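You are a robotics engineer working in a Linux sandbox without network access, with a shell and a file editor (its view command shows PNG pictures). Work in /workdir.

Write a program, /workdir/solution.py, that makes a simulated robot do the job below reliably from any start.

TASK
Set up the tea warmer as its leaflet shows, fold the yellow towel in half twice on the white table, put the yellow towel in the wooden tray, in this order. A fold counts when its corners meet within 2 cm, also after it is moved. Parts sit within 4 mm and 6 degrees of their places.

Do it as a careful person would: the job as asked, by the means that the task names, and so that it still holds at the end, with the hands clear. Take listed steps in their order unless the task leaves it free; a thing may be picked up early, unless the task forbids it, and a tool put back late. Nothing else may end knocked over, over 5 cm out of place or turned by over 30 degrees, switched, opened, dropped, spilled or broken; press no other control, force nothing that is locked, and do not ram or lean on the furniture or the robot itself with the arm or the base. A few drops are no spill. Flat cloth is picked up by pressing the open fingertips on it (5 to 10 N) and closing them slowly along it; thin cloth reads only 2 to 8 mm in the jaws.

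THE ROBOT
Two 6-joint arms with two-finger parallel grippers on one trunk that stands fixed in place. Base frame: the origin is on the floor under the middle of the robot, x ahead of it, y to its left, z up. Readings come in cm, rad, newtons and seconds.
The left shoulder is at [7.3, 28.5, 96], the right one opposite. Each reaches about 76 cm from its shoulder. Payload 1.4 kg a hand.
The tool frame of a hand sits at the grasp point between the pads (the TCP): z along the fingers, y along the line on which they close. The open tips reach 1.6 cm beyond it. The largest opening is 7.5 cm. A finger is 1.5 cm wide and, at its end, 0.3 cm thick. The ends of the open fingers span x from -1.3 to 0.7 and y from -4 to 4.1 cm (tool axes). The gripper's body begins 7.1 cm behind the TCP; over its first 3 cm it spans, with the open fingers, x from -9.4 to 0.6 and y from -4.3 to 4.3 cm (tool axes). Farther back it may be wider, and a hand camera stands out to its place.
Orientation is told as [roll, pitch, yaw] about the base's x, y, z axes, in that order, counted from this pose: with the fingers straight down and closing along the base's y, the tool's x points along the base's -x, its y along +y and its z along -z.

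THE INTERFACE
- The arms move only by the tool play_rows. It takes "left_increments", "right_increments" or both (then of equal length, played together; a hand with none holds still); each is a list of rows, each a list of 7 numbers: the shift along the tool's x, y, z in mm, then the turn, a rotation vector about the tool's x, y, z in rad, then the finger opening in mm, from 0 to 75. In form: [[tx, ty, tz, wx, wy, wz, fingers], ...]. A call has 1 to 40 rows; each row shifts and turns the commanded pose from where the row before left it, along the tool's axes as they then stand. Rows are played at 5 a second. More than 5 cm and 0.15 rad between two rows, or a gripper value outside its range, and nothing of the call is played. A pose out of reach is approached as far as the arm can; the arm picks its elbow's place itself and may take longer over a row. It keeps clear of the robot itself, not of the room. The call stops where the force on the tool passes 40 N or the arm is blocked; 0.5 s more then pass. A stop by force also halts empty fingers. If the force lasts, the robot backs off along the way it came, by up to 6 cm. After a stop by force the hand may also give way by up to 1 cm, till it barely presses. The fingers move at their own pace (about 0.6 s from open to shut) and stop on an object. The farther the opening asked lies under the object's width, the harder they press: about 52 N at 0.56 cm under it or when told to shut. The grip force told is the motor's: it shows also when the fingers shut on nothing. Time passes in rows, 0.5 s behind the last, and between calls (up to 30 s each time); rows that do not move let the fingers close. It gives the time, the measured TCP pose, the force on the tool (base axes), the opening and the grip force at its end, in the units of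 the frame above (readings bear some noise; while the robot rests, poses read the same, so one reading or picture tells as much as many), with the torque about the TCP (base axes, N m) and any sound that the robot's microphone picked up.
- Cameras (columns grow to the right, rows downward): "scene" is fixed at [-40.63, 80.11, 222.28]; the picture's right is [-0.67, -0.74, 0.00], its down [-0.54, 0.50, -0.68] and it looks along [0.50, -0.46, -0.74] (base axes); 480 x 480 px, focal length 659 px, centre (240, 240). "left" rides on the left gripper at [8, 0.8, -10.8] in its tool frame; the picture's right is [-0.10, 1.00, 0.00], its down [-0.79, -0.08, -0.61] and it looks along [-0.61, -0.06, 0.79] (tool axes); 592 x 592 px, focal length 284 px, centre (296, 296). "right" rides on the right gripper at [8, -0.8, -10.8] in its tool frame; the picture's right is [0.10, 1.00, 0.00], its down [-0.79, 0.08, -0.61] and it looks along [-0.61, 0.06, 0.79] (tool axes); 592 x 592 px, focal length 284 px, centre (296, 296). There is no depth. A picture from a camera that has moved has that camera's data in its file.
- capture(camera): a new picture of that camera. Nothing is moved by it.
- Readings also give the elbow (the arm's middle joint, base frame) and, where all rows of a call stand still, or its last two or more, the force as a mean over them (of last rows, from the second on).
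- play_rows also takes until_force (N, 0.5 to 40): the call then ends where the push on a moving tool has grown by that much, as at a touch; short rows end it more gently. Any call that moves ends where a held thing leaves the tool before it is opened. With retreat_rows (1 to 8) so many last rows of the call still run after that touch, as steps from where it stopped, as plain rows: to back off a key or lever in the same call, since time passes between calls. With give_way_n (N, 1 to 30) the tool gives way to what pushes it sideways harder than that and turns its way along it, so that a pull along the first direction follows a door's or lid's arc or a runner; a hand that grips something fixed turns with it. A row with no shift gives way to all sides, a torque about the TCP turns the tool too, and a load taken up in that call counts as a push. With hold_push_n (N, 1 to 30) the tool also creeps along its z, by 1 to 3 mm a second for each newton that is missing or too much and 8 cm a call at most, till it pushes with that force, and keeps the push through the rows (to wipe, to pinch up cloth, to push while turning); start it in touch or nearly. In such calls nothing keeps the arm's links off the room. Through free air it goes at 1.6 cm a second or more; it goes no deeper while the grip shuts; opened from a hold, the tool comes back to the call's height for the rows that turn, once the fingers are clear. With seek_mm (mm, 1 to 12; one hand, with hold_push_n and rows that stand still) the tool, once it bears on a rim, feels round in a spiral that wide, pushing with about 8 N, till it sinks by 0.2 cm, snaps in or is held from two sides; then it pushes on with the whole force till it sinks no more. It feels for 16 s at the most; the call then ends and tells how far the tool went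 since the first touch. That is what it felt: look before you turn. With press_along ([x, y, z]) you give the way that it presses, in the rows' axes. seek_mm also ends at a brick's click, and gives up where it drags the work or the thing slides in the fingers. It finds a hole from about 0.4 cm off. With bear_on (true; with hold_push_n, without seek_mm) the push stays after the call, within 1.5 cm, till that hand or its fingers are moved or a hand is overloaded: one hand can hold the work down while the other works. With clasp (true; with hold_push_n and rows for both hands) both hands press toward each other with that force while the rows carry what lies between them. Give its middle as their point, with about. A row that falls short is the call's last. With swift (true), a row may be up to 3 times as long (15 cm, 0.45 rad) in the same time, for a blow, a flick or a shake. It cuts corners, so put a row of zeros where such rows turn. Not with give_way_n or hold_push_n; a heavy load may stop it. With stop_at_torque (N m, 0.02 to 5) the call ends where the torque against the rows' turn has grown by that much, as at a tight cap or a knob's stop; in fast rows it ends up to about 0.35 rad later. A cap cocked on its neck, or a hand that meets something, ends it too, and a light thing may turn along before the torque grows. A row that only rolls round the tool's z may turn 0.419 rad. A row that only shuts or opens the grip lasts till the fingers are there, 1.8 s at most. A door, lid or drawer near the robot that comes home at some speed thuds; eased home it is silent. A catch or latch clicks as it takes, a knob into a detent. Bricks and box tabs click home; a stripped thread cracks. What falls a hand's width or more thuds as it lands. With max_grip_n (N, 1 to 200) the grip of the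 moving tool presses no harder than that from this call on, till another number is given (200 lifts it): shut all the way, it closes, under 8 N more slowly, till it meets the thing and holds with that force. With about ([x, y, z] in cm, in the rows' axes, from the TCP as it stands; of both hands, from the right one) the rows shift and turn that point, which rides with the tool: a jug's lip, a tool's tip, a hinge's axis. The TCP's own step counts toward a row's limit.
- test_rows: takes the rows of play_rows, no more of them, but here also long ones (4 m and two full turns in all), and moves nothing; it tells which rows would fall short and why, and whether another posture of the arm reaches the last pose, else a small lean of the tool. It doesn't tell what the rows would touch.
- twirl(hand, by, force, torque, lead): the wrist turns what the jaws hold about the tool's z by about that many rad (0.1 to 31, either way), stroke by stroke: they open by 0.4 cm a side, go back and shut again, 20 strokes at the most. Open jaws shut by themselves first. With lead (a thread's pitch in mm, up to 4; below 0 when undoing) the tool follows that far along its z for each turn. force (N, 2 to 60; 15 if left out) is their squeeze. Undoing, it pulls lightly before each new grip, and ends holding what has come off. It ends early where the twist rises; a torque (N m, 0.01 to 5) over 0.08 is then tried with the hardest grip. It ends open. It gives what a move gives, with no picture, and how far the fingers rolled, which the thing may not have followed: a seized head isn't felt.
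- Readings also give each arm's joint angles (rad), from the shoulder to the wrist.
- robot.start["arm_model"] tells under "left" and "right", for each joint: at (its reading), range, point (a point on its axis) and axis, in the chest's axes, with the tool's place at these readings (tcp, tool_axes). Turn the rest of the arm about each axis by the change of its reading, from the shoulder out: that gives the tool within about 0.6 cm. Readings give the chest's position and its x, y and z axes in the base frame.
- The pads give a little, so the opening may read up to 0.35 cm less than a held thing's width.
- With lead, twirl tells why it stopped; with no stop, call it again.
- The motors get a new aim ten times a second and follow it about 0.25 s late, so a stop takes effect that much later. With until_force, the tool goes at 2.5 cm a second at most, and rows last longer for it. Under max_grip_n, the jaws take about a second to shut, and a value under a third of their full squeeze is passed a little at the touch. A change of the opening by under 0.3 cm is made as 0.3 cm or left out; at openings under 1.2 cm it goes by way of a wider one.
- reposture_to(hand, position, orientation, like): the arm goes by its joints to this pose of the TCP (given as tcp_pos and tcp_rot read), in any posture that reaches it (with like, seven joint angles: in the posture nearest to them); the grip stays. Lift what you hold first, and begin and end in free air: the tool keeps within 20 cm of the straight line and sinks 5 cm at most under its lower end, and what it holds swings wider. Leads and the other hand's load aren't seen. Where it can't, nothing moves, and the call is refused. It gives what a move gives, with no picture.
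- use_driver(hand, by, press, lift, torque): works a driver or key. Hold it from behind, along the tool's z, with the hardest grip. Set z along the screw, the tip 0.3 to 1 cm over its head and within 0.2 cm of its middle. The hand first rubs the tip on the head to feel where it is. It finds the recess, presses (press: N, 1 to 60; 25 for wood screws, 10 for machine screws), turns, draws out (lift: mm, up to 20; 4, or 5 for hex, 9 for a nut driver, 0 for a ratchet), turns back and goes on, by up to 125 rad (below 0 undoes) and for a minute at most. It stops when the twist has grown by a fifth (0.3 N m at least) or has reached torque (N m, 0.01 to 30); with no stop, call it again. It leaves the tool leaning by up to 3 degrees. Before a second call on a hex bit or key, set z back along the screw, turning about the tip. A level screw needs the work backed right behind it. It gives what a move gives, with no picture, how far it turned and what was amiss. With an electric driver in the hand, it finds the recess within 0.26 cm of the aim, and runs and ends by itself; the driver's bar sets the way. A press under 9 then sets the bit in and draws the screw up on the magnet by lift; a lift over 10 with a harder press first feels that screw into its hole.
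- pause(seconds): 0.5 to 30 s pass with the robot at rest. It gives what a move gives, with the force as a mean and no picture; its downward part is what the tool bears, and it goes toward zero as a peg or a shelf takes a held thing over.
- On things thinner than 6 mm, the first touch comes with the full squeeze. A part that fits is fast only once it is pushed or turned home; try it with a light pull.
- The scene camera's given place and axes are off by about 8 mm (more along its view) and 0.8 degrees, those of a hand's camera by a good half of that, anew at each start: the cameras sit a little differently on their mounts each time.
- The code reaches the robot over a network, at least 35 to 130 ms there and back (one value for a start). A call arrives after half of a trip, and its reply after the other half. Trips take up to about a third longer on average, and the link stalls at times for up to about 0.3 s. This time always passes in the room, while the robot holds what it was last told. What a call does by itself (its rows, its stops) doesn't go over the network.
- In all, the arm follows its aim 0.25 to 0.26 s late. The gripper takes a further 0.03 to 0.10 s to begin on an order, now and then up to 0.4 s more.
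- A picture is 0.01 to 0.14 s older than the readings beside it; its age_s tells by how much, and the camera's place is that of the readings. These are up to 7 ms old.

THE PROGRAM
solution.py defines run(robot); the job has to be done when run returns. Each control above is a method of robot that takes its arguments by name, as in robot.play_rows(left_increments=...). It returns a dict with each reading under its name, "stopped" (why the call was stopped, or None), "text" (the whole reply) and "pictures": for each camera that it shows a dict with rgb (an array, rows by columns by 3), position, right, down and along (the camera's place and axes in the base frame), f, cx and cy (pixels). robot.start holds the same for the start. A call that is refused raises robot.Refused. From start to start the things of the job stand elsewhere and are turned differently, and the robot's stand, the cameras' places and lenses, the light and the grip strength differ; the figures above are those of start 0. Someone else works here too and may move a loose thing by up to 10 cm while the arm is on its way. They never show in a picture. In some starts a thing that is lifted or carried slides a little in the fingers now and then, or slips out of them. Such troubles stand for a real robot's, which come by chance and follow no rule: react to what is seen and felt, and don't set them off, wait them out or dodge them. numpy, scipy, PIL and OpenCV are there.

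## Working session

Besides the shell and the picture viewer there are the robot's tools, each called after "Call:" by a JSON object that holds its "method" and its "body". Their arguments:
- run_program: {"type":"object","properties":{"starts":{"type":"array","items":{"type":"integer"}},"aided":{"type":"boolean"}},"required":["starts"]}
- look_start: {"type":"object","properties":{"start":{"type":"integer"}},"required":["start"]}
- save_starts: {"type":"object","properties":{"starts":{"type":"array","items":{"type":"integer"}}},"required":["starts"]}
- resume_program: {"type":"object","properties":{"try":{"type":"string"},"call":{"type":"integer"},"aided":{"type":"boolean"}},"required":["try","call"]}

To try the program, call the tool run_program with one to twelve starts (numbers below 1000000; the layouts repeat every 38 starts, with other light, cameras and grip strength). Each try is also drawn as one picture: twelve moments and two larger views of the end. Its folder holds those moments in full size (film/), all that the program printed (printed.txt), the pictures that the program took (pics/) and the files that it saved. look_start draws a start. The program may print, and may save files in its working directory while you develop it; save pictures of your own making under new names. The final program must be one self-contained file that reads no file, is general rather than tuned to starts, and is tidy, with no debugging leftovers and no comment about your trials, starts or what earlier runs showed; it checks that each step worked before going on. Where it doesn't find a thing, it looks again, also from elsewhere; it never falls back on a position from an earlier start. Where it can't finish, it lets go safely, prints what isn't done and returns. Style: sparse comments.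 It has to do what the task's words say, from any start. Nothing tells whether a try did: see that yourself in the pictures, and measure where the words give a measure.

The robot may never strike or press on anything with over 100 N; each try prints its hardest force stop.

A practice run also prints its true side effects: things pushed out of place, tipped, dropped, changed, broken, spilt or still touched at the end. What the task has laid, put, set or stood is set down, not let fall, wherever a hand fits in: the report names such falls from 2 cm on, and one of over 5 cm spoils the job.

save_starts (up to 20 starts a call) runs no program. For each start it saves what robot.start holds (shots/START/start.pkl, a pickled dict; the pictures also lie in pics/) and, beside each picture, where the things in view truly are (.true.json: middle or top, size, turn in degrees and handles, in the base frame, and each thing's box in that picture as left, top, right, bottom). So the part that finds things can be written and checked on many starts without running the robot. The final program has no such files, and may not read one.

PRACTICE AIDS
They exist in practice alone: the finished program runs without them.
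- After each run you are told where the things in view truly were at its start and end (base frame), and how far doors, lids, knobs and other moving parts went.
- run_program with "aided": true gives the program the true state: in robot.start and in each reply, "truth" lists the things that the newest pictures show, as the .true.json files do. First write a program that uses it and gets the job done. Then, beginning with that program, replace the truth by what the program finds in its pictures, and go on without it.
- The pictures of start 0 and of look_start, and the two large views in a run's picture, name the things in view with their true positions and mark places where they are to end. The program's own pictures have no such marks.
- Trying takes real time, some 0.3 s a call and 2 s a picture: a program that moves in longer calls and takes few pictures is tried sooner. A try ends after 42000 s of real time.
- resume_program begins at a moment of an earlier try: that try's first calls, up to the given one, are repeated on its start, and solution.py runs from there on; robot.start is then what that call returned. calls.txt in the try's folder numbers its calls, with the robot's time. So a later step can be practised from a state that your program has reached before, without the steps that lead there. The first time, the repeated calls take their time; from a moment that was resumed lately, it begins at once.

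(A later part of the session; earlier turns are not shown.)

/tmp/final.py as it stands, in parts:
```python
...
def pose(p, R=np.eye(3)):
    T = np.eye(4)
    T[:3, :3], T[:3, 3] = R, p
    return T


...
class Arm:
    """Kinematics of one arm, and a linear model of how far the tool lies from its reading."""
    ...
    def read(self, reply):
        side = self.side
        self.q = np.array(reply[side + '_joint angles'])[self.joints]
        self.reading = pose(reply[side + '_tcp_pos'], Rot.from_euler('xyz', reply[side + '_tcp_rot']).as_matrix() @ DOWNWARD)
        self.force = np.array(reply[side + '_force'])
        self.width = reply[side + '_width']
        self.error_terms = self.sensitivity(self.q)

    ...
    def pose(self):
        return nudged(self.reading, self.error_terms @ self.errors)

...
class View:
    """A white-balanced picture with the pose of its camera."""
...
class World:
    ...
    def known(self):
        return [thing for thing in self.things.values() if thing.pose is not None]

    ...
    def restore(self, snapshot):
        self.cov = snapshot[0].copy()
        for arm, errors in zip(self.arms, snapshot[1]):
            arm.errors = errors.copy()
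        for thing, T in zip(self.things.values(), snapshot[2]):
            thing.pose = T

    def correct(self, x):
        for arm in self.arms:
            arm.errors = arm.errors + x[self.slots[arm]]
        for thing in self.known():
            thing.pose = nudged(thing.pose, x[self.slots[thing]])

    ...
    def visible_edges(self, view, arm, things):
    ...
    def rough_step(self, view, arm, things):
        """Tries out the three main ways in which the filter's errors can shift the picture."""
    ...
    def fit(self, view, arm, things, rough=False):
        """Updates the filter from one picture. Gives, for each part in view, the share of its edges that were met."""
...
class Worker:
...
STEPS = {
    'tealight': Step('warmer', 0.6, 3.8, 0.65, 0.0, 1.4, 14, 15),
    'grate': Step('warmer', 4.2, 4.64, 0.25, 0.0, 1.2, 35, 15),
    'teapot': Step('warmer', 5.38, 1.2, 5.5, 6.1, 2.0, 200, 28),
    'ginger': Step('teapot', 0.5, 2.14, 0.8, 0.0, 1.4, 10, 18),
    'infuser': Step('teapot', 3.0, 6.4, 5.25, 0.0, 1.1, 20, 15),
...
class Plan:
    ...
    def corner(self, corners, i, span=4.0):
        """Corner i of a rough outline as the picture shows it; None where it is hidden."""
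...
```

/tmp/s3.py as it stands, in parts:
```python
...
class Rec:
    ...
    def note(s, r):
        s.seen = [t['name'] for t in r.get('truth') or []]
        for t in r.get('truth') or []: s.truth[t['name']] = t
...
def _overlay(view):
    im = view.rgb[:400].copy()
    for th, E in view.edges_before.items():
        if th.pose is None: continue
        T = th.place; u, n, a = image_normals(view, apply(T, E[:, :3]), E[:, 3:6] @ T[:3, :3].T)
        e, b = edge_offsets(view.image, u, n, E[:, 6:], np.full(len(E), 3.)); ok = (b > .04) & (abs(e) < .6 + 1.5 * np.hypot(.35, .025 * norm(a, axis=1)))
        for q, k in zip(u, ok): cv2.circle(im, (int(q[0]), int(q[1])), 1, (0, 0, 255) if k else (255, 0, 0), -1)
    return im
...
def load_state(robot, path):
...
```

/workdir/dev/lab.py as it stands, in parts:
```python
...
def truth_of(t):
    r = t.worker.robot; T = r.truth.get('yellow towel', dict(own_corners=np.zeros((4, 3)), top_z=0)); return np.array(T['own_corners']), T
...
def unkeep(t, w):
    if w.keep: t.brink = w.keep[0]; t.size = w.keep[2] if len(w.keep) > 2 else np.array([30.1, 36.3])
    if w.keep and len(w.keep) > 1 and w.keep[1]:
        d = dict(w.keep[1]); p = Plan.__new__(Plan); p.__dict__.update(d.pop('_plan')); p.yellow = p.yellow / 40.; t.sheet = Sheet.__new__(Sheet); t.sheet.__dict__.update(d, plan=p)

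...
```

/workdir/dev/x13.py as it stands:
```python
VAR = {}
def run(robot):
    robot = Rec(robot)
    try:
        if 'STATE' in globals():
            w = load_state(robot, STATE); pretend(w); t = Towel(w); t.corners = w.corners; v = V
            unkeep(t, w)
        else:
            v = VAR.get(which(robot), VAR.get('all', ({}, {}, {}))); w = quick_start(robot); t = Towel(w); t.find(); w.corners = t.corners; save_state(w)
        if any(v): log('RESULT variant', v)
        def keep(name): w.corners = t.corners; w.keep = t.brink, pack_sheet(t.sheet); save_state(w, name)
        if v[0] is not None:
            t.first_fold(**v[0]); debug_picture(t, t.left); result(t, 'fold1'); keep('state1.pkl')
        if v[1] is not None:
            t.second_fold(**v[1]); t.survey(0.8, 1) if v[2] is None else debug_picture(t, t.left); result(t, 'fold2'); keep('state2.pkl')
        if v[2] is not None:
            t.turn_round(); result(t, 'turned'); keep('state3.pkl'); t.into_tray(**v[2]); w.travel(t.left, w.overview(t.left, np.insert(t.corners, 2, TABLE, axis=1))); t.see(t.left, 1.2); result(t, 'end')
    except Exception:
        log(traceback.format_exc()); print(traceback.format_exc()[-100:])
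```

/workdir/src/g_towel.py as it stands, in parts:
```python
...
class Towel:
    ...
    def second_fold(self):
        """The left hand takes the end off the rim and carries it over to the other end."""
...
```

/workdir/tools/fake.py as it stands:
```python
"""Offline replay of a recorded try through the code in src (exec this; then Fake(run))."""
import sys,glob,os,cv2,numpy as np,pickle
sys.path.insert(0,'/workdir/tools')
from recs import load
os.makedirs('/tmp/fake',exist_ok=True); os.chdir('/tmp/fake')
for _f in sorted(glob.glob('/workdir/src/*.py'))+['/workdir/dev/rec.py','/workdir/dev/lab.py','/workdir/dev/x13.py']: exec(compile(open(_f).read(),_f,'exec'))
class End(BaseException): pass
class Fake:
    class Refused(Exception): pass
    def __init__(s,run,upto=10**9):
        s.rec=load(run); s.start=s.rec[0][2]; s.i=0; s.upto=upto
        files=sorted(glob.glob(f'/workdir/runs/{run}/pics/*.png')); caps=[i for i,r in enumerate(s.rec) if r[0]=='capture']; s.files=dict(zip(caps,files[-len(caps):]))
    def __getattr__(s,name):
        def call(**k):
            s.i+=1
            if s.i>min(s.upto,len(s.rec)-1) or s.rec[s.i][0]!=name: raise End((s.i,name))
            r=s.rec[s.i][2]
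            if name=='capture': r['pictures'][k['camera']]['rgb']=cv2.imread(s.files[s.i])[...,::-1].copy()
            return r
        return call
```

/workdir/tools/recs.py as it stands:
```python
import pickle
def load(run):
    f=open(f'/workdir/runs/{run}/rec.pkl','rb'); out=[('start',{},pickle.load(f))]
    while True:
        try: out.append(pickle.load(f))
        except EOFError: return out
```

View /workdir/view/m.png

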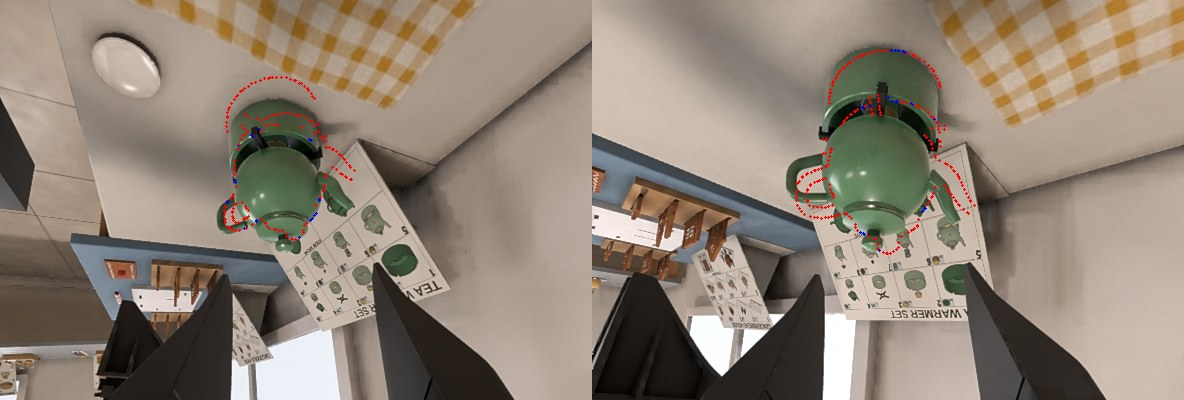

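```bash
cd /workdir; cat > /tmp/tl.py <<'EOF'
exec(open('/workdir/tools/fake.py').read())
import pickle,time
start,shots=pickle.load(open('/workdir/dev/left_102_start135.pkl','rb'))
class R: pass
r=R(); r.start=start
w=Worker(r); world=w.world; arm=w.left
call,rgb,f,centre,white,snap,d,flags=shots[0]
arm.__dict__.update(d); world.restore(snap)
for n,(a,b) in flags.items(): world.things[n].fixed,world.things[n].covered=a,b
v=View(dict(rgb=rgb,f=f,cx=centre[0],cy=centre[1],position=[0,0,0],right=[1,0,0],down=[0,1,0],along=[0,0,1]),white)
v.pose=arm.pose@arm.mount
ims=[]
def show():
    v.edges_before=world.visible_edges(v,arm,world.known()); ims.append(cv2.resize(_overlay(v)[20:300,150:430],None,fx=1.5,fy=1.5))
show()
x=world.rough_step(v,arm,world.known()); world.correct(x); show(); print((x[world.slots[arm]]/Arm.SPREAD).round(1))
world.restore(snap); met=world.fit(v,arm,world.known(),True); show(); print({t.name:round(m,2) for t,m in met.items()}, (arm.errors/Arm.SPREAD).round(1))
cv2.imwrite('/workdir/view/m.png',np.hstack(ims)[...,::-1])
EOF
python /tmp/tl.py; grep -A6 "#226" runs/102_start135/dev.txt | cut -c1-150
```

```text
[-0.1  0.1  0.2  0.6  0.3 -0.  -0.   0.1  0.1  0.   0.  -0.   0.  -0.   0.   0.   0.  -0.1  0.   0.   0.   0.  -0.   0.   0.  -0.   0.  -0.   0. ]
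{'warmer': np.float64(0.33), 'grate': np.float64(0.83), 'teapot': np.float64(0.73), 'lid': np.float64(0.85), 'tealight': np.float64(1.0)} [ 1.1 -0.1 -1.   0.8  1.2 -0.2  0.   0.2 -0.6  0.8  0.  -0.   0.4 -0.7  0.3 -0.4 -0.2 -1.   0.3  0.1 -0.9  0.2 -0.2 -0.3  0.1 -0.1  0.3 -0.2  0.2]
  #226 capture {'camera': 'left'} 0.6s
     met grate:0.07/15 teapo:0.13/77 lid:0.36/28 teali:0.00/5 lost ['warmer']
  #227 t270 l n10 [ 34.   -23.4   99.75] [-15. -44. -27.] F [-2.2, 3.5, -1.6] w 7.5 0.0    1.7s
   travel left [ 34.55 -23.7   98.21] -45 height 103.5 miss [-0.08  0.16 -0.81]
  #228 capture {'camera': 'left'} 0.6s
     doubt {'warmer': np.float64(0.09), 'grate': np.float64(0.17), 'teapot': np.float64(0.29), 'lid': np.float64(0.1), 'tealight': np.float64(0.0)}
     met teali:0.75/8 lost ['warmer', 'grate', 'teapot', 'lid']
```

View /workdir/view/m.png

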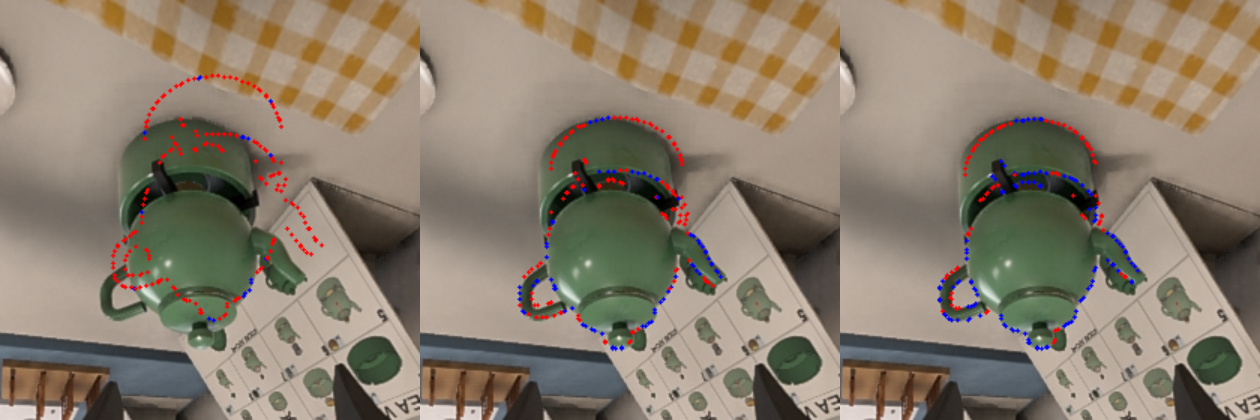

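```bash
cd /workdir; sed -n '/== step infuser/,/STATE state0/p' runs/102_start111/dev.txt | grep -v "capture\|^  #.* r n" | cut -c1-170 | head -150
```

```text
== step infuser
   plan infuser 8.43 [70. 10. 20.] 
  #127 test_rows {'right_increments': [[14.186492117414984, -114.7320638570276, 104.94952590323732, -0.4267735380473179, -0.006431780255712404, -1.1471304793741623, 15.0]
   travel right [ 55.74 -36.13  86.95] 70 height 94.1 miss [-0.18 -0.24 -0.39]
     met warme:0.94/63 grate:0.81/27 teapo:0.95/92 teali:0.67/12 ball:1.00/26 infus:0.85/160  
     met warme:0.88/60 grate:0.77/26 teapo:1.00/43 ball:1.00/27 infus:0.91/168  
     met warme:0.84/58 grate:0.92/24 teapo:1.00/25 ball:1.00/31 infus:0.84/167  
     met warme:0.93/54 grate:0.88/17 teapo:0.77/13 ball:1.00/28 infus:0.83/173  
   at grip [-0.02  0.05  0.08]
   gripped 6.3
     met warme:0.89/61 grate:0.76/17 teapo:1.00/14 ball:1.00/30 infus:0.92/155  
     met warme:0.96/51 grate:1.00/17 teapo:1.00/28 ball:1.00/31 infus:0.97/156  
   travel right [ 53.64 -24.21  96.88] 10 height 96.9 miss [ 0.23  0.1  -0.29]
     met warme:0.80/44 teapo:0.87/165 infus:0.82/156  
     met warme:0.77/44 teapo:0.85/175 infus:0.88/158  
   hover [ 0.16 -0.02  6.94  0.    0.17]
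     met warme:0.78/49 teapo:0.82/174 infus:0.83/157  
   hover [0.08 0.09 6.25 0.   0.15]
     met warme:0.70/71 grate:0.71/7 teapo:0.85/201 infus:0.78/160  
     met warme:0.64/78 grate:0.60/10 teapo:0.78/202 infus:0.82/157  
     met warme:0.80/96 grate:0.50/14 teapo:0.84/204 infus:0.82/158  
     met warme:0.76/95 grate:0.67/12 teapo:0.84/206 infus:0.82/159  
   down [0.1  0.03 0.9  0.   0.42] drop 0.30000000000000004 None
     met warme:0.79/19 teapo:0.93/120 infus:0.94/148  
   PLACED infuser [-0.08  0.29  0.1   0.    0.2 ]
TRUTH teali:-0.1,0.1,0.0 | grate:0.0,-0.1,-0.0 y0 | teapo:0.1,0.0,-0.0 y1 | ginge:0.0,0.0,0.0 | infus:0.0,0.3,0.0
== step ball
   plan ball 5.31 [10. 10. 20.] 
  #160 test_rows {'right_increments': [[205.2043709727559, 82.79652894538764, 127.31596651376256, 0.01370598815294516, -0.004762319390279611, -0.0006796284470455438, 70.0
   travel right [ 36.88 -18.95  83.09] 10 height 98.8 miss [ 0.04  0.19 -0.02]
     met warme:0.93/67 grate:1.00/15 teapo:0.90/48 ball:0.96/51  
     met warme:0.91/54 grate:1.00/7 ball:1.00/59  
     met warme:1.00/29 ball:1.00/63  
     met warme:0.79/28 ball:1.00/59  
   at grip [-0.07 -0.03 -0.02]
   gripped 2.98
     met warme:0.85/27 ball:1.00/39  
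     met warme:0.90/41 grate:1.00/12 ball:1.00/39  
   travel right [ 53.51 -24.03  93.34] 10 height 93.3 miss [ 0.05 -0.06 -0.51]
     met warme:0.74/62 grate:0.78/9 teapo:0.88/158 ball:1.00/39 infus:0.96/143  
     met warme:0.67/78 grate:0.80/10 teapo:0.88/163 ball:0.85/39 infus:0.95/126  
   hover [ 0.03 -0.02  6.95  0.    0.71]
     met warme:0.68/77 grate:0.60/10 teapo:0.86/174 ball:0.74/38 infus:0.97/118  
   hover [ 0.01 -0.07  6.28  0.    0.67]
     wide ball 0.43 0.69
     met warme:0.79/98 grate:0.69/13 teapo:0.88/193 ball:0.59/63 infus:0.96/51  
   down [-3.47 -0.68  6.99  0.    0.54] drop 4.9 None
     doubt {'teapot': np.float64(0.14), 'ball': np.float64(0.45), 'infuser': np.float64(0.11)}
     wide ball 0.46 0.47
     wide warmer 0.0 0.12
     met teapo:0.36/160 ball:0.49/68 infus:0.26/144 lost ['warmer']
   LOST warmer [ 53.88 -24.14] None
! warmer moved
     wide ball 0.48 0.49
     met ball:0.48/69  
   travel right [ 36. -36.  99.] 0 height 99.0 miss [-0.56 -0.07  0.71]
     wide ball 0.19 0.48
     met lid:1.00/46 lost ['ball']
     cand warmer [ 53.8 -24.6  74. ] 0.63 0.63
     cand warmer [ 60.6 -21.   74. ] 0.52 0.25
   travel right [ 28. -42.  97.] -10 height 98.3 miss [ 0.22 -0.2  -0.  ]
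     wide ball 0.17 1.0
     met lid:1.00/18 ball:1.00/39  
     cand warmer [ 53.8 -24.6  74. ] 0.69 0.57
   travel right [ 30. -22.  96.] 15 height 97.0 miss [-0.11  0.2  -0.  ]
     met ball:1.00/39  
     cand warmer [ 53.4 -24.2  74. ] 0.58 0.72
   travel right [ 44. -46.  96.] -20 height 96.0 miss [ 0.03 -0.14 -0.1 ]
     met lid:0.98/58 ball:1.00/38  
     cand warmer [ 53.8 -25.   74. ] 0.59 0.66
   travel right [ 27. -58.  96.] -25 height 96.1 miss [-0.11 -0.13  0.17]
     met lid:1.00/11 ball:0.97/38  
     cand warmer [ 53.8 -25.   74. ] 0.6 0.93
   travel right [ 54.1  -24.32  93.34] 10 height 95.9 miss [0.22 0.06 0.63]
     doubt {'warmer': np.float64(0.13), 'grate': np.float64(0.42), 'teapot': np.float64(0.62), 'ball': np.float64(0.67), 'infuser': np.float64(0.97)}
     wide teapot 0.16 0.55
     wide warmer 0.29 0.16
     met ball:0.67/39 infus:0.38/115 lost ['warmer', 'grate', 'teapot']
     cand warmer [ 53.4 -24.2  74. ] 0.6 0.26
   LOST warmer [ 53.91 -24.16] None
! warmer moved
     met ball:0.69/39  
     cand warmer [ 53.4 -23.8  74. ] 0.58 0.27
   travel right [ 36. -36.  99.] 0 height 99.0 miss [-0.09  0.03 -0.35]
     met lid:1.00/45 ball:1.00/38  
     cand warmer [ 53.8 -24.6  74. ] 0.68 0.62
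     cand warmer [ 61. -21.  74.] 0.48 0.15
   travel right [ 28. -42.  97.] -10 height 99.4 miss [-0.01 -0.13  0.08]
     met lid:1.00/18 ball:1.00/38  
     cand warmer [ 53.8 -24.2  74. ] 0.7 0.62
   travel right [ 30. -22.  96.] 15 height 96.9 miss [-0.04  0.17  0.05]
     met ball:1.00/38  
     cand warmer [ 53.4 -24.2  74. ] 0.57 0.75
   travel right [ 44. -46.  96.] -20 height 96.0 miss [ 0.2  -0.23  0.07]
     met lid:0.98/52 ball:1.00/38  
     cand warmer [ 53.4 -25.   74. ] 0.59 0.66
   travel right [ 27. -58.  96.] -25 height 96.0 miss [-0.26  0.02  0.11]
     met lid:1.00/13 ball:1.00/38  
     cand warmer [ 53.8 -25.   74. ] 0.61 0.91
   travel right [ 54.34 -24.01  93.34] 10 height 95.9 miss [0.15 0.05 0.23]
     wide warmer 0.33 0.42
     met grate:0.87/15 teapo:0.48/137 ball:0.84/38 infus:0.40/126 lost ['warmer']
     wide infuser 0.59 0.98
     wide warmer 0.4 0.59
     met grate:0.74/23 teapo:0.57/139 ball:0.70/37 infus:0.98/102 lost ['warmer']
   hover [-0.71 -0.21  6.9   0.    5.81]
     met warme:0.57/102 grate:0.61/23 teapo:0.58/145 ball:0.68/38 infus:0.98/115  
   hover [-0.   -0.13  5.92  0.    6.22]
     wide ball 0.58 0.35
     met warme:0.58/106 grate:0.63/27 teapo:0.59/146 ball:0.58/38 infus:0.98/110  
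   down [-0.02 -0.11  4.8   0.    6.42] drop 4.8 None
     met warme:0.82/40 grate:0.67/15 teapo:0.59/135 infus:0.90/156  
   PLACED infuser [0.39 0.12 0.06 0.   0.23]
TRUTH teali:-0.1,0.1,0.0 | grate:0.0,-0.1,-0.0 y0 | teapo:1.1,0.2,-0.0 y-1 | ginge:1.1,0.2,0.0 | infus:1.4,0.3,0.0 | ball:1.3,0.2,0.3 t6
== step lid
   plan lid 9.51 [-10.   0.  20.] 
  #220 test_rows {'right_increments': [[140.34936364400667, -320.0914438499284, 117.8670572416646, 0.09262512325744895, -0.019016036032003653, 0.34085354596771394, 15.0],
   travel right [ 51.   -57.93  84.2 ] -10 height 95.5 miss [-0.2   0.07 -0.38]
     met lid:0.95/86  
     wide lid 0.06 0.08
     met  lost ['lid']
     cand lid [ 57.4 -54.2  74. ] 0.99 0.98
   LOST lid [ 51.21 -57.87] [ 58.61 -54.07]
   plan lid 9.3 [-10.   0.  25.] 
  #226 test_rows {'right_increments': [[-57.4691061955086, 49.18796185747028, 45.46177770022304, 0.006770075697313161, -0.09832058596289268, 0.0011790750180620682, 38.400
   travel right [ 58.35 -54.03  84.2 ] -10 height 84.2 miss [-0.06 -0.09 -1.13]
     met lid:0.98/94  
     met lid:0.96/105  
     met lid:0.93/101  
     met lid:0.87/94  
   at grip [0.01 0.06 0.03]
   gripped 2.1
     met lid:0.88/82  
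     met lid:0.89/85  
   travel right [ 54.57 -23.88  94.33] 0 height 94.3 miss [ 0.09  0.16 -0.14]
     met warme:0.91/34 grate:0.50/28 teapo:0.54/139 lid:0.84/75 infus:1.00/86  
     met warme:0.95/40 grate:0.59/32 teapo:0.51/142 lid:0.85/74 infus:1.00/77  
   hover [-0.04 -0.16  2.21  0.    0.46]
     met warme:0.95/41 grate:0.59/37 teapo:0.48/148 lid:0.88/67 infus:0.92/59  
   hover [0.   0.07 1.55 0.   0.11]
     met warme:0.96/52 grate:0.46/41 teapo:0.52/155 lid:0.84/69 infus:0.82/39  
   hover [-0.18  0.13  1.39  0.    0.22]
     met warme:0.92/50 grate:0.46/37 teapo:0.48/148 lid:0.83/66 infus:0.58/38  
   hover [-0.17  0.07  1.22  0.    0.46]
     met warme:0.96/47 grate:0.51/43 teapo:0.46/152 lid:0.84/68 infus:0.47/36  
   hover [-0.   -0.02  1.09  0.    0.28]
     wide grate 0.44 0.43
     met warme:0.94/62 teapo:0.48/155 lid:0.73/26 lost ['grate']
     met warme:0.94/62 grate:0.46/48 teapo:0.46/153 lid:0.63/27  
   drawn [0.32 0.1 ] 0.13 [-0.19 -0.03  0.5   0.    0.07]
```

```bash
cd /workdir; grep -B3 "wide ball 0.43" runs/102_start111/dev.txt | cut -c1-120; python - <<'EOF'
import cv2,numpy as np,glob
fs=sorted(glob.glob('/workdir/runs/102_start111/ov_1[78]*.jpg')); print([f[-7:-4] for f in fs])
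EOF
```

```text
   hover [ 0.01 -0.07  6.28  0.    0.67]
  #179 t199 r n5 [ 53.67 -24.44  90.25] [ -2. -18.  10.] F [-0.3, 0.0, -0.1] w 2.98 4.9 {'until_force': 7}   2.2s
  #180 capture {'camera': 'right'} 0.5s
     wide ball 0.43 0.69
['170', '172', '174', '176', '178', '180', '182', '183', '185', '187', '189']
```

```bash
cd /workdir; python - <<'EOF'
import cv2,numpy as np,glob
ims=[cv2.resize(cv2.imread(f'/workdir/runs/102_start111/ov_{k}.jpg')[130:400,150:450],None,fx=1.5,fy=1.5) for k in (178,180,182)]
cv2.imwrite('/workdir/view/m.png',np.hstack(ims))
EOF
```

```text
(no output)
```

View /workdir/view/m.png

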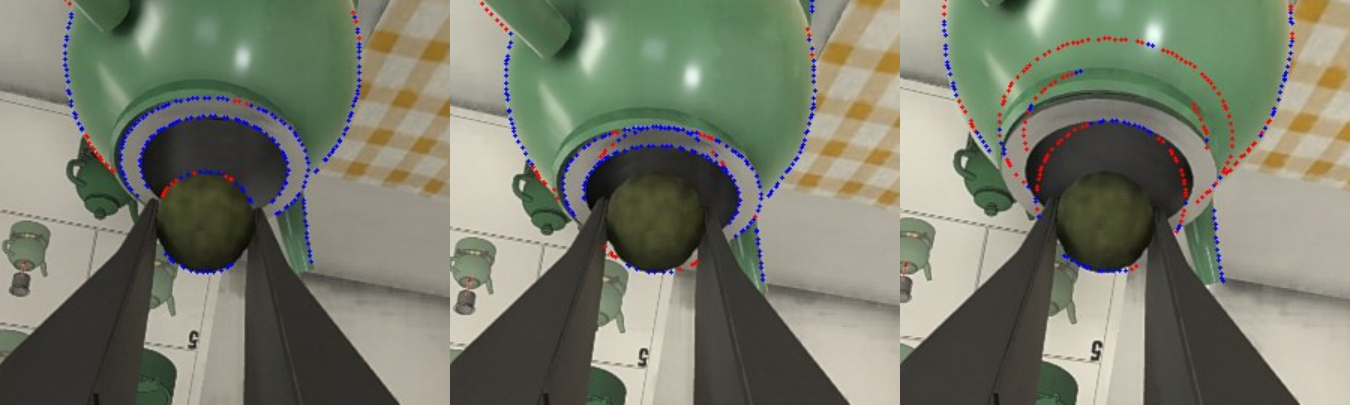

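```bash
cd /workdir; for s in 129 117; do echo == $s; sed -n '/STATE state1/,$p' runs/102_start$s/dev.txt | grep -v "travel\|     met\|^  #.* [lr] n\|capture" | cut -c1-200 | head -32; done; grep -n "capture" runs/102_start129/dev.txt | tail -9 | cut -c1-30 | tr '\n' ' '
```

```text
== 129
STATE state1.pkl call 321
RESULT jut 323 [1.9  2.   2.33 2.45 2.45] true [8.97 9.07] [ 1.86 -0.13] [1.9 3.9] cam 13.4 10.0
   press left 328 [36.5  3.1 74.2] slope [0.1 0.5] 4.7
RESULT drawn -0.55 [ 0.15 -0.86 -0.  ]
RESULT jut 333 [1.7  1.7  1.85 1.9  1.9 ] true [8.67 8.87] [ 1.79 -0.2 ] [3.  3.7] cam 12.9 9.7
RESULT   336 start tip [3.27 1.54] c0 [1.8 3. ] c3 [-0.2  3.7] 3.6
RESULT   338 in tip [0.09 1.25] c0 [1.8 3. ] c3 [-0.2  3.7] 3.6
RESULT   340 shut tip [-0.09  2.93] c0 [1.4 3.4] c3 [-0.6  3.9] 0.24
   hang 342 [35.3 13.1  8.1] [0.24]  [  6.1   4.4   5.2   8.9 -16.7   0.1   8.6 -17.6   0.2   8.4   1.7   6.5]
RESULT far corner [ 0.25 -0.86] [7.36 0.53]
   hang 345 [42.7  2.6  2.1] [0.24]  [ 8.9  1.3  2.7  1.5 -6.3  0.1  1.2 -7.1  0.2  8.8  0.6  1.6]
RESULT overhang 2.3 [-0.1   1.75] 0.35 back 7.4
   hang 349 [42.8  0.4  2.3] [0.24]  [ 8.9  1.2  2.8  1.4 -4.1  0.1  1.1 -4.9  0.2  8.8  0.3  1.6]
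RESULT dragged 2.22 0.63
   hang 352 [43.  -0.1  1.9] [0.24]  [ 8.9  1.7  3.   1.1 -3.5  0.1  0.9 -4.5  0.2  8.7  0.6  0.7]
   hang 355 [42.1 -5.2  5.9] [3.04]  [10.3  6.   0.4  2.   1.5  0.1  1.8  0.7  0.2  9.8  5.8  0.1]
RESULT landed [ 0.3 -0.4  1.9] [ 9.4  0.9  1.1 -3.6  0.9 -4.4  8.9  0.7]
RESULT released # 355 0-3 [0.5 0.2 0.3] 1-2 [0.2 0.8] flap [8.15 4.8 ] max 10.0 top 2.9
   hang 357 [49.3 -5.3  6.1] [0.0]  [ 3.1  6.1  0.4 -5.2  1.6  0.1 -5.4  0.8  0.2  2.6  5.9  0.1]
RESULT stroked # 357 0-3 [0.5 0.2 0.3] 1-2 [0.2 0.8] flap [8.15 4.8 ] max 10.0 top 2.9
   hang 359 [34.8 -3.5  5.9] [0.0]  [17.6  4.3  0.4  9.3 -0.2  0.1  9.1 -1.   0.2 17.1  4.1  0.1]
TOWEL rough mine [31.4 16.7 28.2 -4.  46.9 -6.9 50.  13.9] true [52.4  0.8 74.4 44.1 -3.7 74.1 43.9 -4.5 74.2 51.9  0.6 74.1] top 76.9 open 0.32
RESULT folded [18.8 20.9]
Traceback (most recent call last):
  File "solution.py", line 2138, in run
    steps[0][1]()
    ~~~~~~~~~~~^^
  File "solution.py", line 2031, in second_fold
    raise Failed('the second fold came out askew')
<run_path>.Failed: the second fold came out askew

== 117
STATE state1.pkl call 297
RESULT jut 299 [4.   2.15 2.48 2.72 2.95] true [9.5 9.8] [2.24 1.55] [0.6 2.7] cam 13.0 10.1
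   press left 304 [43.1  8.4 74.3] slope [0.2] 3.7
RESULT drawn -0.68 [ 0.14 -1.03  0.04]
RESULT jut 309 [4.   1.95 2.15 2.25 2.33] true [9.3 9.6] [1.94 0.64] [1.4 3.5] cam 12.5 10.2
RESULT   313 start tip [3.06 1.32] c0 [1.9 1.4] c3 [0.6 3.5] 3.6
RESULT   315 in tip [0.2  1.02] c0 [1.8 1.8] c3 [0.3 3.7] 3.6
RESULT   317 shut tip [-0.04  2.87] c0 [1.5 3.5] c3 [-0.5  4.3] 0.24
   hang 319 [41.9 18.5  7.7] [0.24]  [  6.8   4.4   5.5  10.5 -16.4   0.1  10.7 -17.1   0.2   8.8   2.3   6.5]
RESULT far corner [-0.3  -1.35] [1.33 0.22]
   hang 322 [45.3  7.6  2.5] [0.24]  [ 9.   1.2  4.3  7.1 -5.5  0.1  7.3 -6.2  0.2  9.3 -0.2  3.2]
RESULT overhang 2.9 [-0.45  1.15] 0.87 back 6.9
   hang 326 [45.1  4.5  2.3] [0.24]  [ 9.   1.1  4.2  7.3 -2.4  0.1  7.5 -3.1  0.2  9.3 -0.4  3.1]
RESULT dragged 0.1 0.86
   hang 329 [45.3  3.9  1.7] [0.24]  [ 8.9 -0.7  3.5  7.1 -1.8  0.1  7.3 -2.5  0.2  9.2 -0.7  2. ]
   hang 332 [45.  -1.4  5.8] [3.02]  [9.5 3.5 0.8 7.4 3.5 0.1 7.6 2.8 0.2 9.6 4.2 0.5]
RESULT landed [ 0.2 -0.3  1.7] [ 9.2 -1.8  7.1 -1.8  7.3 -2.5  9.3 -1.1]
RESULT released # 332 0-3 [-0.1 -0.7  0.3] 1-2 [-0.2  0.7] flap [2.05 0.7 ] max 2.5 top 3.0
   hang 334 [51.9  0.1  6.1] [0.0]  [2.6 2.  0.8 0.5 2.  0.1 0.7 1.3 0.2 2.7 2.7 0.5]
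RESULT stroked # 334 0-3 [-0.1 -0.7  0.3] 1-2 [-0.2  0.7] flap [2.05 0.7 ] max 2.5 top 3.0
   hang 336 [38.   0.9  6. ] [0.0]  [16.5  1.2  0.8 14.4  1.2  0.1 14.6  0.5  0.2 16.6  1.9  0.5]
TOWEL survey mine [37.6 18.2 37.5  0.5 54.4  1.8 53.6 19.7] true [54.5  2.1 74.8 52.4  2.1 74.1 52.6  1.4 74.2 54.6  2.8 74.5] top 77.0 open 0.28
RESULT folded [16.5 17.7]
RESULT fold2 # 338 0-3 [-0.1 -0.7  0.3] 1-2 [-0.2  0.7] flap [2.05 0.7 ] max 2.5 top 3.0
STATE state2.pkl call 338
   press left 344 [45.8 10.  74.3] slope [-0.2 -0.2] 7.6
   hang 346 [48.9 10.4  0.4] [7.01]  [ -1.7 -11.5   0.8  -2.9  -9.7   0.1  -3.4 -10.3   0.2  -1.1 -11.2   0.6]
RESULT located [49.  10.3] -56.7 0.96
RESULT slid -60 # 349 0-3 [-0.7 -0.3  0.3] 1-2 [0.6 0.6] flap [ 1.75 -1.35] max 2.6 top 3.0
   press left 353 [49.1 10.3 74.4] slope [0.] 5.3
   hang 355 [49.7  9.6  0.5] [6.96]  [-8.8 -7.2  0.8 -8.5 -5.2  0.1 -9.3 -5.3  0.2 -8.1 -7.4  0.6]
RESULT located [49.5 10.1] -97.8 0.96
657:  #346 capture {'camera':  660:  #347 capture {'camera':  663:  #349 capture {'camera':  665:  #350 capture {'camera':  669:  #352 capture {'camera':  673:  #355 capture {'camera':  678:  #357 capture {'camera':  682:  #359 capture {'camera':  686:  #361 capture {'camera':  
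```

```bash
cd /workdir; grep -h "far corner" runs/09[2-8]_*/dev.txt runs/102_*/dev.txt | sed 's/RESULT far corner//; s/  */ /g' | sed 's/^ [0-9]* \[/ [/' | tr '\n' ';' | cut -c1-2500; echo; ls runs/102_start129/plan_34* runs/102_start117/plan_32*; grep -B3 "far corner" runs/102_start129/dev.txt runs/102_start117/dev.txt | grep capture; python tools/pm.py 2 600 0,0,592,400 102_start129:343,p343 102_start117:320,p320
```

```text
 [ 0.21 -2.32] [-0.49 0.03]; [-1.6 -0.9] [-0.75 0.04]; [ 0.08 -0.71] [-0.23 0.1 ]; [ 0.66 -1.56] [-0.3 0.25]; [ 0.3 -1.4] [-0.43 0.43]; [ 0.53 -1.88] [-0.25 0.22]; [ 0.37 -1.75] [-0.69 0.37]; [-0.36 -1.92] [-0.56 0.57]; [ 0.41 -1.69] [-0.23 0.33]; [-0.07 -0.99] [-0.56 0.43]; [-0.05 -1.3 ] [-0.45 0.1 ]; [ 0.02 -1.31] [-0.49 0.31]; [ 0.21 -1.96] [-0.45 0.3 ]; [ 0.33 -1.8 ] [-0.27 0.08]; [-0.3 -2.07] [-0.54 0.34]; [ 0.4 -2.2] [-0.48 0.19]; [-0.03 -0.8 ] [-0.26 0.1 ]; [ 0.21 -0.65] [-0.33 0.45]; [ 0.1 -0.93] [-0.54 0.2 ]; [ 0.85 -1.5 ] [-0.25 0.49]; [ 0.3 -0.75] [-0.2 0.33]; [ 0.48 -1.78] [-0.2 0.22]; [ 0.26 -1.63] [-0.23 0.31]; [ 0.02 -1.37] [-0.34 0.22]; [-0.13 -1.01] [-0.39 0.08]; [ 0.13 -1.89] [0.34 0.2 ]; [ 0.65 -1.7 ] [-0.45 0.3 ]; [ 0.19 -1.79] [-0.26 0.25]; [ 0.2 -0.9] [-0.2 0.2]; [ 0.61 -2.17] [-0.3 0.09]; [-0.07 -0.74] [-0.32 0.37]; [-0.11 -1.59] [-0.6 0.38]; [-0.24 -1.31] [-0.43 0.33]; [ 0.29 -1.58] [-0.4 0.13]; [ 0.13 -1.29] [-0.15 0.2 ]; [ 0.24 -1.54] [-0.36 0.15]; [ 0.58 -0.94] [-0.34 0.69]; [ 0.67 -2.15] [-0.16 0.07]; [ 0.3 -1.6] [-0.36 0.3 ]; [ 0.06 -0.77] [-0.36 0.24]; [ 0.52 -2.13] [-0.25 0.07]; [ 0.48 -1.35] [-0.46 0.52]; [ 0.31 -1.61] [-0.28 0.33]; [-0.22 -2.48] [-0.54 0.3 ]; [-0.17 -1.87] [-0.44 0.31]; [ 0.18 -1.66] [-0.35 0.27]; [ 0.5 -2.46] [-0.19 0.07]; [ 0.42 -2.04] [-0.44 0.31]; [-0.1 -1.9] [-0.6 0.21]; [-0.02 -0.64] [-0.22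 0.17]; [ 0.55 -1.75] [-0.15 0.3 ]; [ 0.05 -1.23] [-0.31 0.29]; [-0.46 -1.24] [-0.36 0.26]; [ 0.6 -1.15] [-0.32 0.24]; [ 0.28 -2.23] [-0.54 0.18]; [ 0.27 -2.02] [-0.46 0.37]; [ 0.29 -1.92] [-0.48 0.14]; [-0.3 -1.35] [1.33 0.22]; [ 1.03 -1.7 ] [-0.2 0.44]; [-0.06 -1.4 ] [-0.6 0.09]; [ 0.25 -0.86] [7.36 0.53]; [ 0.52 -1.56] [-0.17 0.35];

runs/102_start117/plan_320.jpg
runs/102_start117/plan_323.jpg
runs/102_start117/plan_324.jpg
runs/102_start117/plan_327.jpg
runs/102_start129/plan_343.jpg
runs/102_start129/plan_346.jpg
runs/102_start129/plan_347.jpg
runs/102_start129/dev.txt-  #343 capture {'camera': 'left'} 0.7s
runs/102_start117/dev.txt-  #320 capture {'camera': 'left'} 0.8s
```

View /workdir/view/m.png

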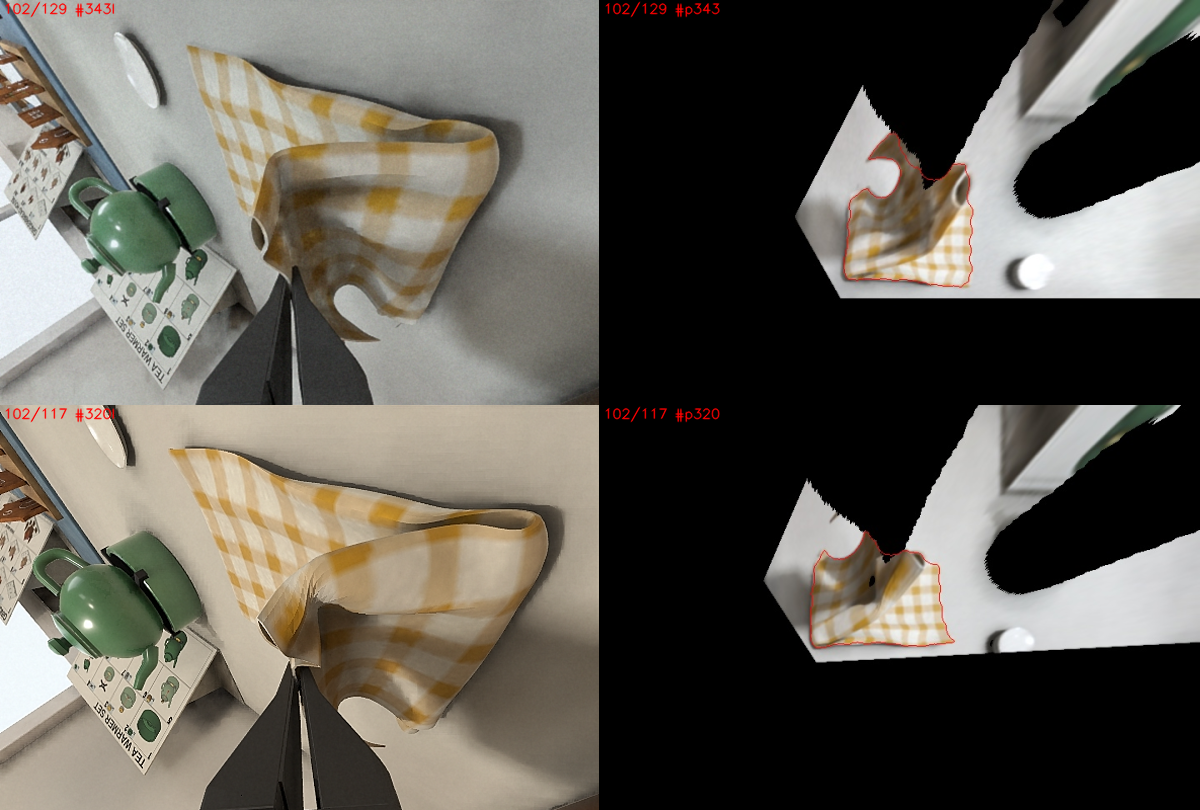

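```bash
cd /workdir; sed -n 53,70p dev/rec.py | cut -c1-700; cat dev/x21.py | cut -c1-400; grep -n "def debug_step" -A12 dev/lab.py | cut -c1-400; sed -n 1,31p dev/rec.py | cut -c1-260
```

```text
def save_state(worker, name='state.pkl'):
    keys = ('errors', 'mount', 'white', 'opening', 'held')
    pickle.dump(dict(n=worker.robot.n, start={k: v for k, v in worker.robot.start.items() if k != 'pictures'}, cov=worker.world.cov, corners=getattr(worker, 'corners', None), keep=getattr(worker, 'keep', None), arms=[{k: getattr(a, k) for k in keys} for a in worker.arms], things={n: t.pose for n, t in worker.things.items()}), open(name, 'wb'))
    log('STATE', name, 'call', worker.robot.n)
def load_state(robot, path):
    import base64, zlib; S = pickle.loads(zlib.decompress(base64.b64decode(path))); now = robot.start; robot.start = S['start']
    worker = Worker(robot); worker.world.cov = S['cov']; worker.corners = S.get('corners'); worker.keep = S.get('keep')
    for a, d in zip(worker.arms, S['arms']):
        a.__dict__.update(d)
        if a.side + '_tcp_pos' in now: a.read(now)
    for n, T in S['things'].items(): worker.things[n].pose = T
    robot.start = dict(S['start'], **now); robot.n = S['n']
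    return worker
def run(robot):
    robot = Rec(robot)
    try:
        if 'STATE' in globals():
            w = load_state(robot, STATE); t = Towel(w); t.corners = w.corners; unkeep(t, w)
            if w.things['teapot'].pose[2, 3] < 77: pretend(w)
        else:
            w = quick_start(robot); t = Towel(w); debug_step(w, None, t, 5)
        for k, step in ((1, t.first_fold), (2, t.second_fold), (3, t.into_tray)):
            if FROM <= k <= UPTO:
                step(**K.get(k, {})); debug_step(w, None, t, 5 - k)
    except Exception:
        log(traceback.format_exc()); print(traceback.format_exc()[-100:])
FROM, UPTO, K = 1, 3, {}
34:def debug_step(w, tea, t, left):
35-    k = 5 - left
36-    if 1 <= k <= 3: result(t, ('fold1', 'fold2', 'end')[k - 1])
37-    if k in (0, 4): w.robot.capture(camera='scene'); log_truth(w.robot, w)
38-    w.corners = t.corners; w.keep = t.brink, pack_sheet(t.sheet), t.size; save_state(w, 'state%d.pkl' % k)
39-def debug_hang(t, arms, stopped=None):
40-    for arm in arms: debug_picture(t, arm)
41-    m = np.mean([tip_of(a) for a in arms], axis=0)
42-    log('   hang', t.worker.robot.n, (m - [0, 0, 74]).round(1), [a.width for a in arms], stopped or '', (truth_of(t)[0] - on_table(m)).ravel().round(1))
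43-def pack_sheet(s):
44-    if s is None: return None
45-    d = dict(s.__dict__); p = d.pop('plan'); d['_plan'] = dict(seen=p.seen, cloth=p.cloth, yellow=np.uint8(np.clip(p.yellow * morph(p.cloth, cv2.MORPH_DILATE, 1) * 40, 0, 255))); return d
46-def unkeep(t, w):


# ======== development wrapper ========
import pickle, time, traceback
np.set_printoptions(precision=2, suppress=True, linewidth=220)
_LOG = open('dev.txt', 'w', buffering=1)
def log(*a): print(*a, file=_LOG)
def _strip(r):
    r = dict(r)
    if 'pictures' in r: r['pictures'] = {c: {k: v for k, v in p.items() if k != 'rgb'} for c, p in r['pictures'].items()}
    return r
class Rec:
    def __init__(s, robot):
        s.r = robot; s.start = robot.start; s.Refused = robot.Refused; s.n = 0; s.truth = {}
        s.f = open('rec.pkl', 'wb'); pickle.dump(robot.start, s.f); s.note(robot.start)
    def note(s, r):
        s.seen = [t['name'] for t in r.get('truth') or []]
        for t in r.get('truth') or []: s.truth[t['name']] = t
    def __getattr__(s, name):
        def call(**k):
            t = time.time(); s.n += 1
            r = getattr(s.r, name)(**k); s.note(r)
            pickle.dump((name, k, _strip(r)), s.f); s.f.flush()
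            if name == 'play_rows':
                o = {a: b for a, b in k.items() if 'incre' not in a and a != 'press_along'}
                for h in ('left', 'right'):
                    if h + '_increments' in k:
                        log(f'  #{s.n} t{r["clock"]:.0f} {h[0]} n{len(k[h+"_increments"])}', np.array(r[h + '_tcp_pos']), np.degrees(r[h + '_tcp_rot']).round(0), 'F', r[h + '_force'], 'w', r[h + '_width'], r[h + '_finger_force'], o or '', (r['stopped'] or (r['
            else: log(f'  #{s.n}', name, k, f'{time.time()-t:.1f}s')
            return r
        return call
```

```bash
cd /workdir; cat > tools/mid.py <<'EOF'
"""Offline replay from a saved state (exec this; then towel_at(run, k))."""
exec(open('/workdir/tools/fake.py').read())
import base64, zlib
def towel_at(run, k):
    raw=open(f'/workdir/runs/{run}/state{k}.pkl','rb').read(); n=pickle.loads(raw)['n']
    F=Fake(run); F.i=n
    last=[r[2] for r in F.rec[:n+1] if 'left_tcp_pos' in r[2]][-1]; F.start=last
    robot=Rec(F)
    for r in F.rec[:n+1]: robot.note(r[2])
    w=load_state(robot,base64.b64encode(zlib.compress(raw))); t=Towel(w); t.corners=w.corners; unkeep(t,w)
    for name in ('warmer',*STEPS): w.things[name].fixed=True
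    w.things['infuser'].covered=True
    return t
EOF
cat > /tmp/fc.py <<'EOF'
exec(open('/workdir/tools/mid.py').read())
out={}
def stop(self,forward,across,corner): raise End()
Towel.lay_flap=stop
_see=Towel.see
def see(self,arm,h=.15):
    self.last=_see(self,arm,h); return self.last
Towel.see=see
for d in sorted(glob.glob('/workdir/runs/09[78]_*')+glob.glob('/workdir/runs/102_*')):
    run=os.path.basename(d)
    if not os.path.exists(d+'/state1.pkl'): continue
    t=towel_at(run,1); C=t.corners.copy()
    try: t.second_fold()
    except End as e:
        if e.args: print(run,e); continue
    T=truth_of(t)[0][:,:2]; p=t.last
    far,near=p.corner(C,2,6.0),p.corner(C,1,6.0)
    out[run]=(C,far,near,T)
    print(run,'far',None if far is None else (far-T[2]).round(1),'near-based',None if near is None else (near+C[2]-C[1]-T[2]).round(1),'prior',(C[2]-T[2]).round(1),'1-2',(T[1]-T[2]).round(1))
pickle.dump(out,open('/workdir/dev/fc.pkl','wb'))
EOF
time python /tmp/fc.py
```

```text
097_start38 far [-0.3  0.1] near-based [ 0.3 -1.5] prior [ 0.6 -2.2] 1-2 [-0.1  0.5]
097_start42 far [-0.3  0.4] near-based [ 0.  -0.5] prior [-0.1 -0.7] 1-2 [0.2 0.6]
097_start44 far [-0.6  0.4] near-based [-0.1 -1.3] prior [-0.1 -1.6] 1-2 [-0.4  0.6]
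097_start63 far [-0.4  0.3] near-based [-0.4 -0.3] prior [-0.2 -1.3] 1-2 [0.2 0.7]
097_start73 far [-0.4  0.1] near-based [ 0.  -0.5] prior [ 0.3 -1.6] 1-2 [0.2 0.6]
097_start74 far [-0.1  0.2] near-based [ 0.4 -1.3] prior [ 0.1 -1.3] 1-2 [-0.2  0.6]
097_start75 far [-0.4  0.2] near-based [ 0.2 -1.1] prior [ 0.2 -1.5] 1-2 [0.1 0.6]
097_start84 far [-0.3  0.7] near-based [0.1 0.1] prior [ 0.6 -0.9] 1-2 [0.  0.7]
097_start90 far [-0.2  0.1] near-based [ 0.4 -1. ] prior [ 0.7 -2.1] 1-2 [-0.1  0.6]
097_start93 far [-0.4  0.3] near-based [-0.1 -0.8] prior [ 0.3 -1.6] 1-2 [0.1 0.7]
097_start96 far [-0.4  0.2] near-based [ 0.1 -0.4] prior [ 0.1 -0.8] 1-2 [0.3 0.9]
098_start76 far [-0.2  0.1] near-based [ 0.4 -1. ] prior [ 0.5 -2.1] 1-2 [-0.2  0.7]
098_start77 far [-0.5  0.5] near-based [ 0.1 -0.5] prior [ 0.5 -1.3] 1-2 [0.  0.7]
098_start78 far [-0.3  0.3] near-based [ 0.1 -0.6] prior [ 0.3 -1.6] 1-2 [0.2 0.6]
098_start79 far [-0.5  0.3] near-based [ 0.2 -1.9] prior [-0.2 -2.5] 1-2 [-0.6  0.1]
098_start80 far [-0.4  0.3] near-based [ 0.1 -1.6] prior [-0.2 -1.9] 1-2 [-0.4  0.4]
098_start81 far [-0.4  0.3] near-based [ 0.1 -0.8] prior [ 0.2 -1.7] 1-2 [-0.1  0.6]
098_start83 far [-0.2  0.1] near-based [ 0.  -1.2] prior [ 0.5 -2.5] 1-2 [-0.2  0.6]
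098_start85 far [-0.4  0.3] near-based [-0. -1.] prior [ 0.4 -2. ] 1-2 [-0.1  0.5]
098_start86 far [-0.6  0.2] near-based [-0.1 -1.4] prior [-0.1 -1.9] 1-2 [-0.3  0.7]
098_start87 far [-0.2  0.2] near-based [ 0.  -0.3] prior [-0.  -0.6] 1-2 [0.3 0.8]
098_start88 far [-0.1  0.3] near-based [ 0.2 -0.8] prior [ 0.6 -1.7] 1-2 [-0.2  0.6]
098_start89 far [-0.3  0.3] near-based [ 0.  -0.6] prior [ 0.  -1.2] 1-2 [0.  0.6]
102_start102 far [-0.4  0.3] near-based [ 0.  -1.1] prior [-0.5 -1.2] 1-2 [0.1 0.9]
102_start105 far [-0.3  0.2] near-based [-0.  -0.7] prior [ 0.6 -1.1] 1-2 [-0.1  0.6]
102_start108 far [-0.5  0.2] near-based [-0.1 -1.6] prior [ 0.3 -2.2] 1-2 [-0.3  0.5]
102_start111 far [-0.5  0.4] near-based [-0.1 -0.5] prior [ 0.3 -2. ] 1-2 [0.2 0.7]
102_start114 far [-0.5  0.1] near-based [ 0.1 -0.9] prior [ 0.3 -1.9] 1-2 [-0.1  0.8]
102_start117 far [1.3 0.2] near-based [-0.1 -1.6] prior [-0.3 -1.3] 1-2 [-0.2  0.7]
102_start120 far [-0.2  0.4] near-based [ 0.9 -0.7] prior [ 1.  -1.7] 1-2 [0.1 1.1]
102_start126 far [-0.6  0.1] near-based [-0. -1.] prior [-0.1 -1.4] 1-2 [0.1 0.6]
102_start129 far [7.4 0.5] near-based [ 0.4 -0.5] prior [ 0.2 -0.9] 1-2 [0.3 0.9]
102_start132 far [-0.2  0.4] near-based [ 0.2 -0.6] prior [ 0.5 -1.6] 1-2 [0.4 0.7]
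real	0m29.656s
user	0m51.466s
sys	0m0.515s
```

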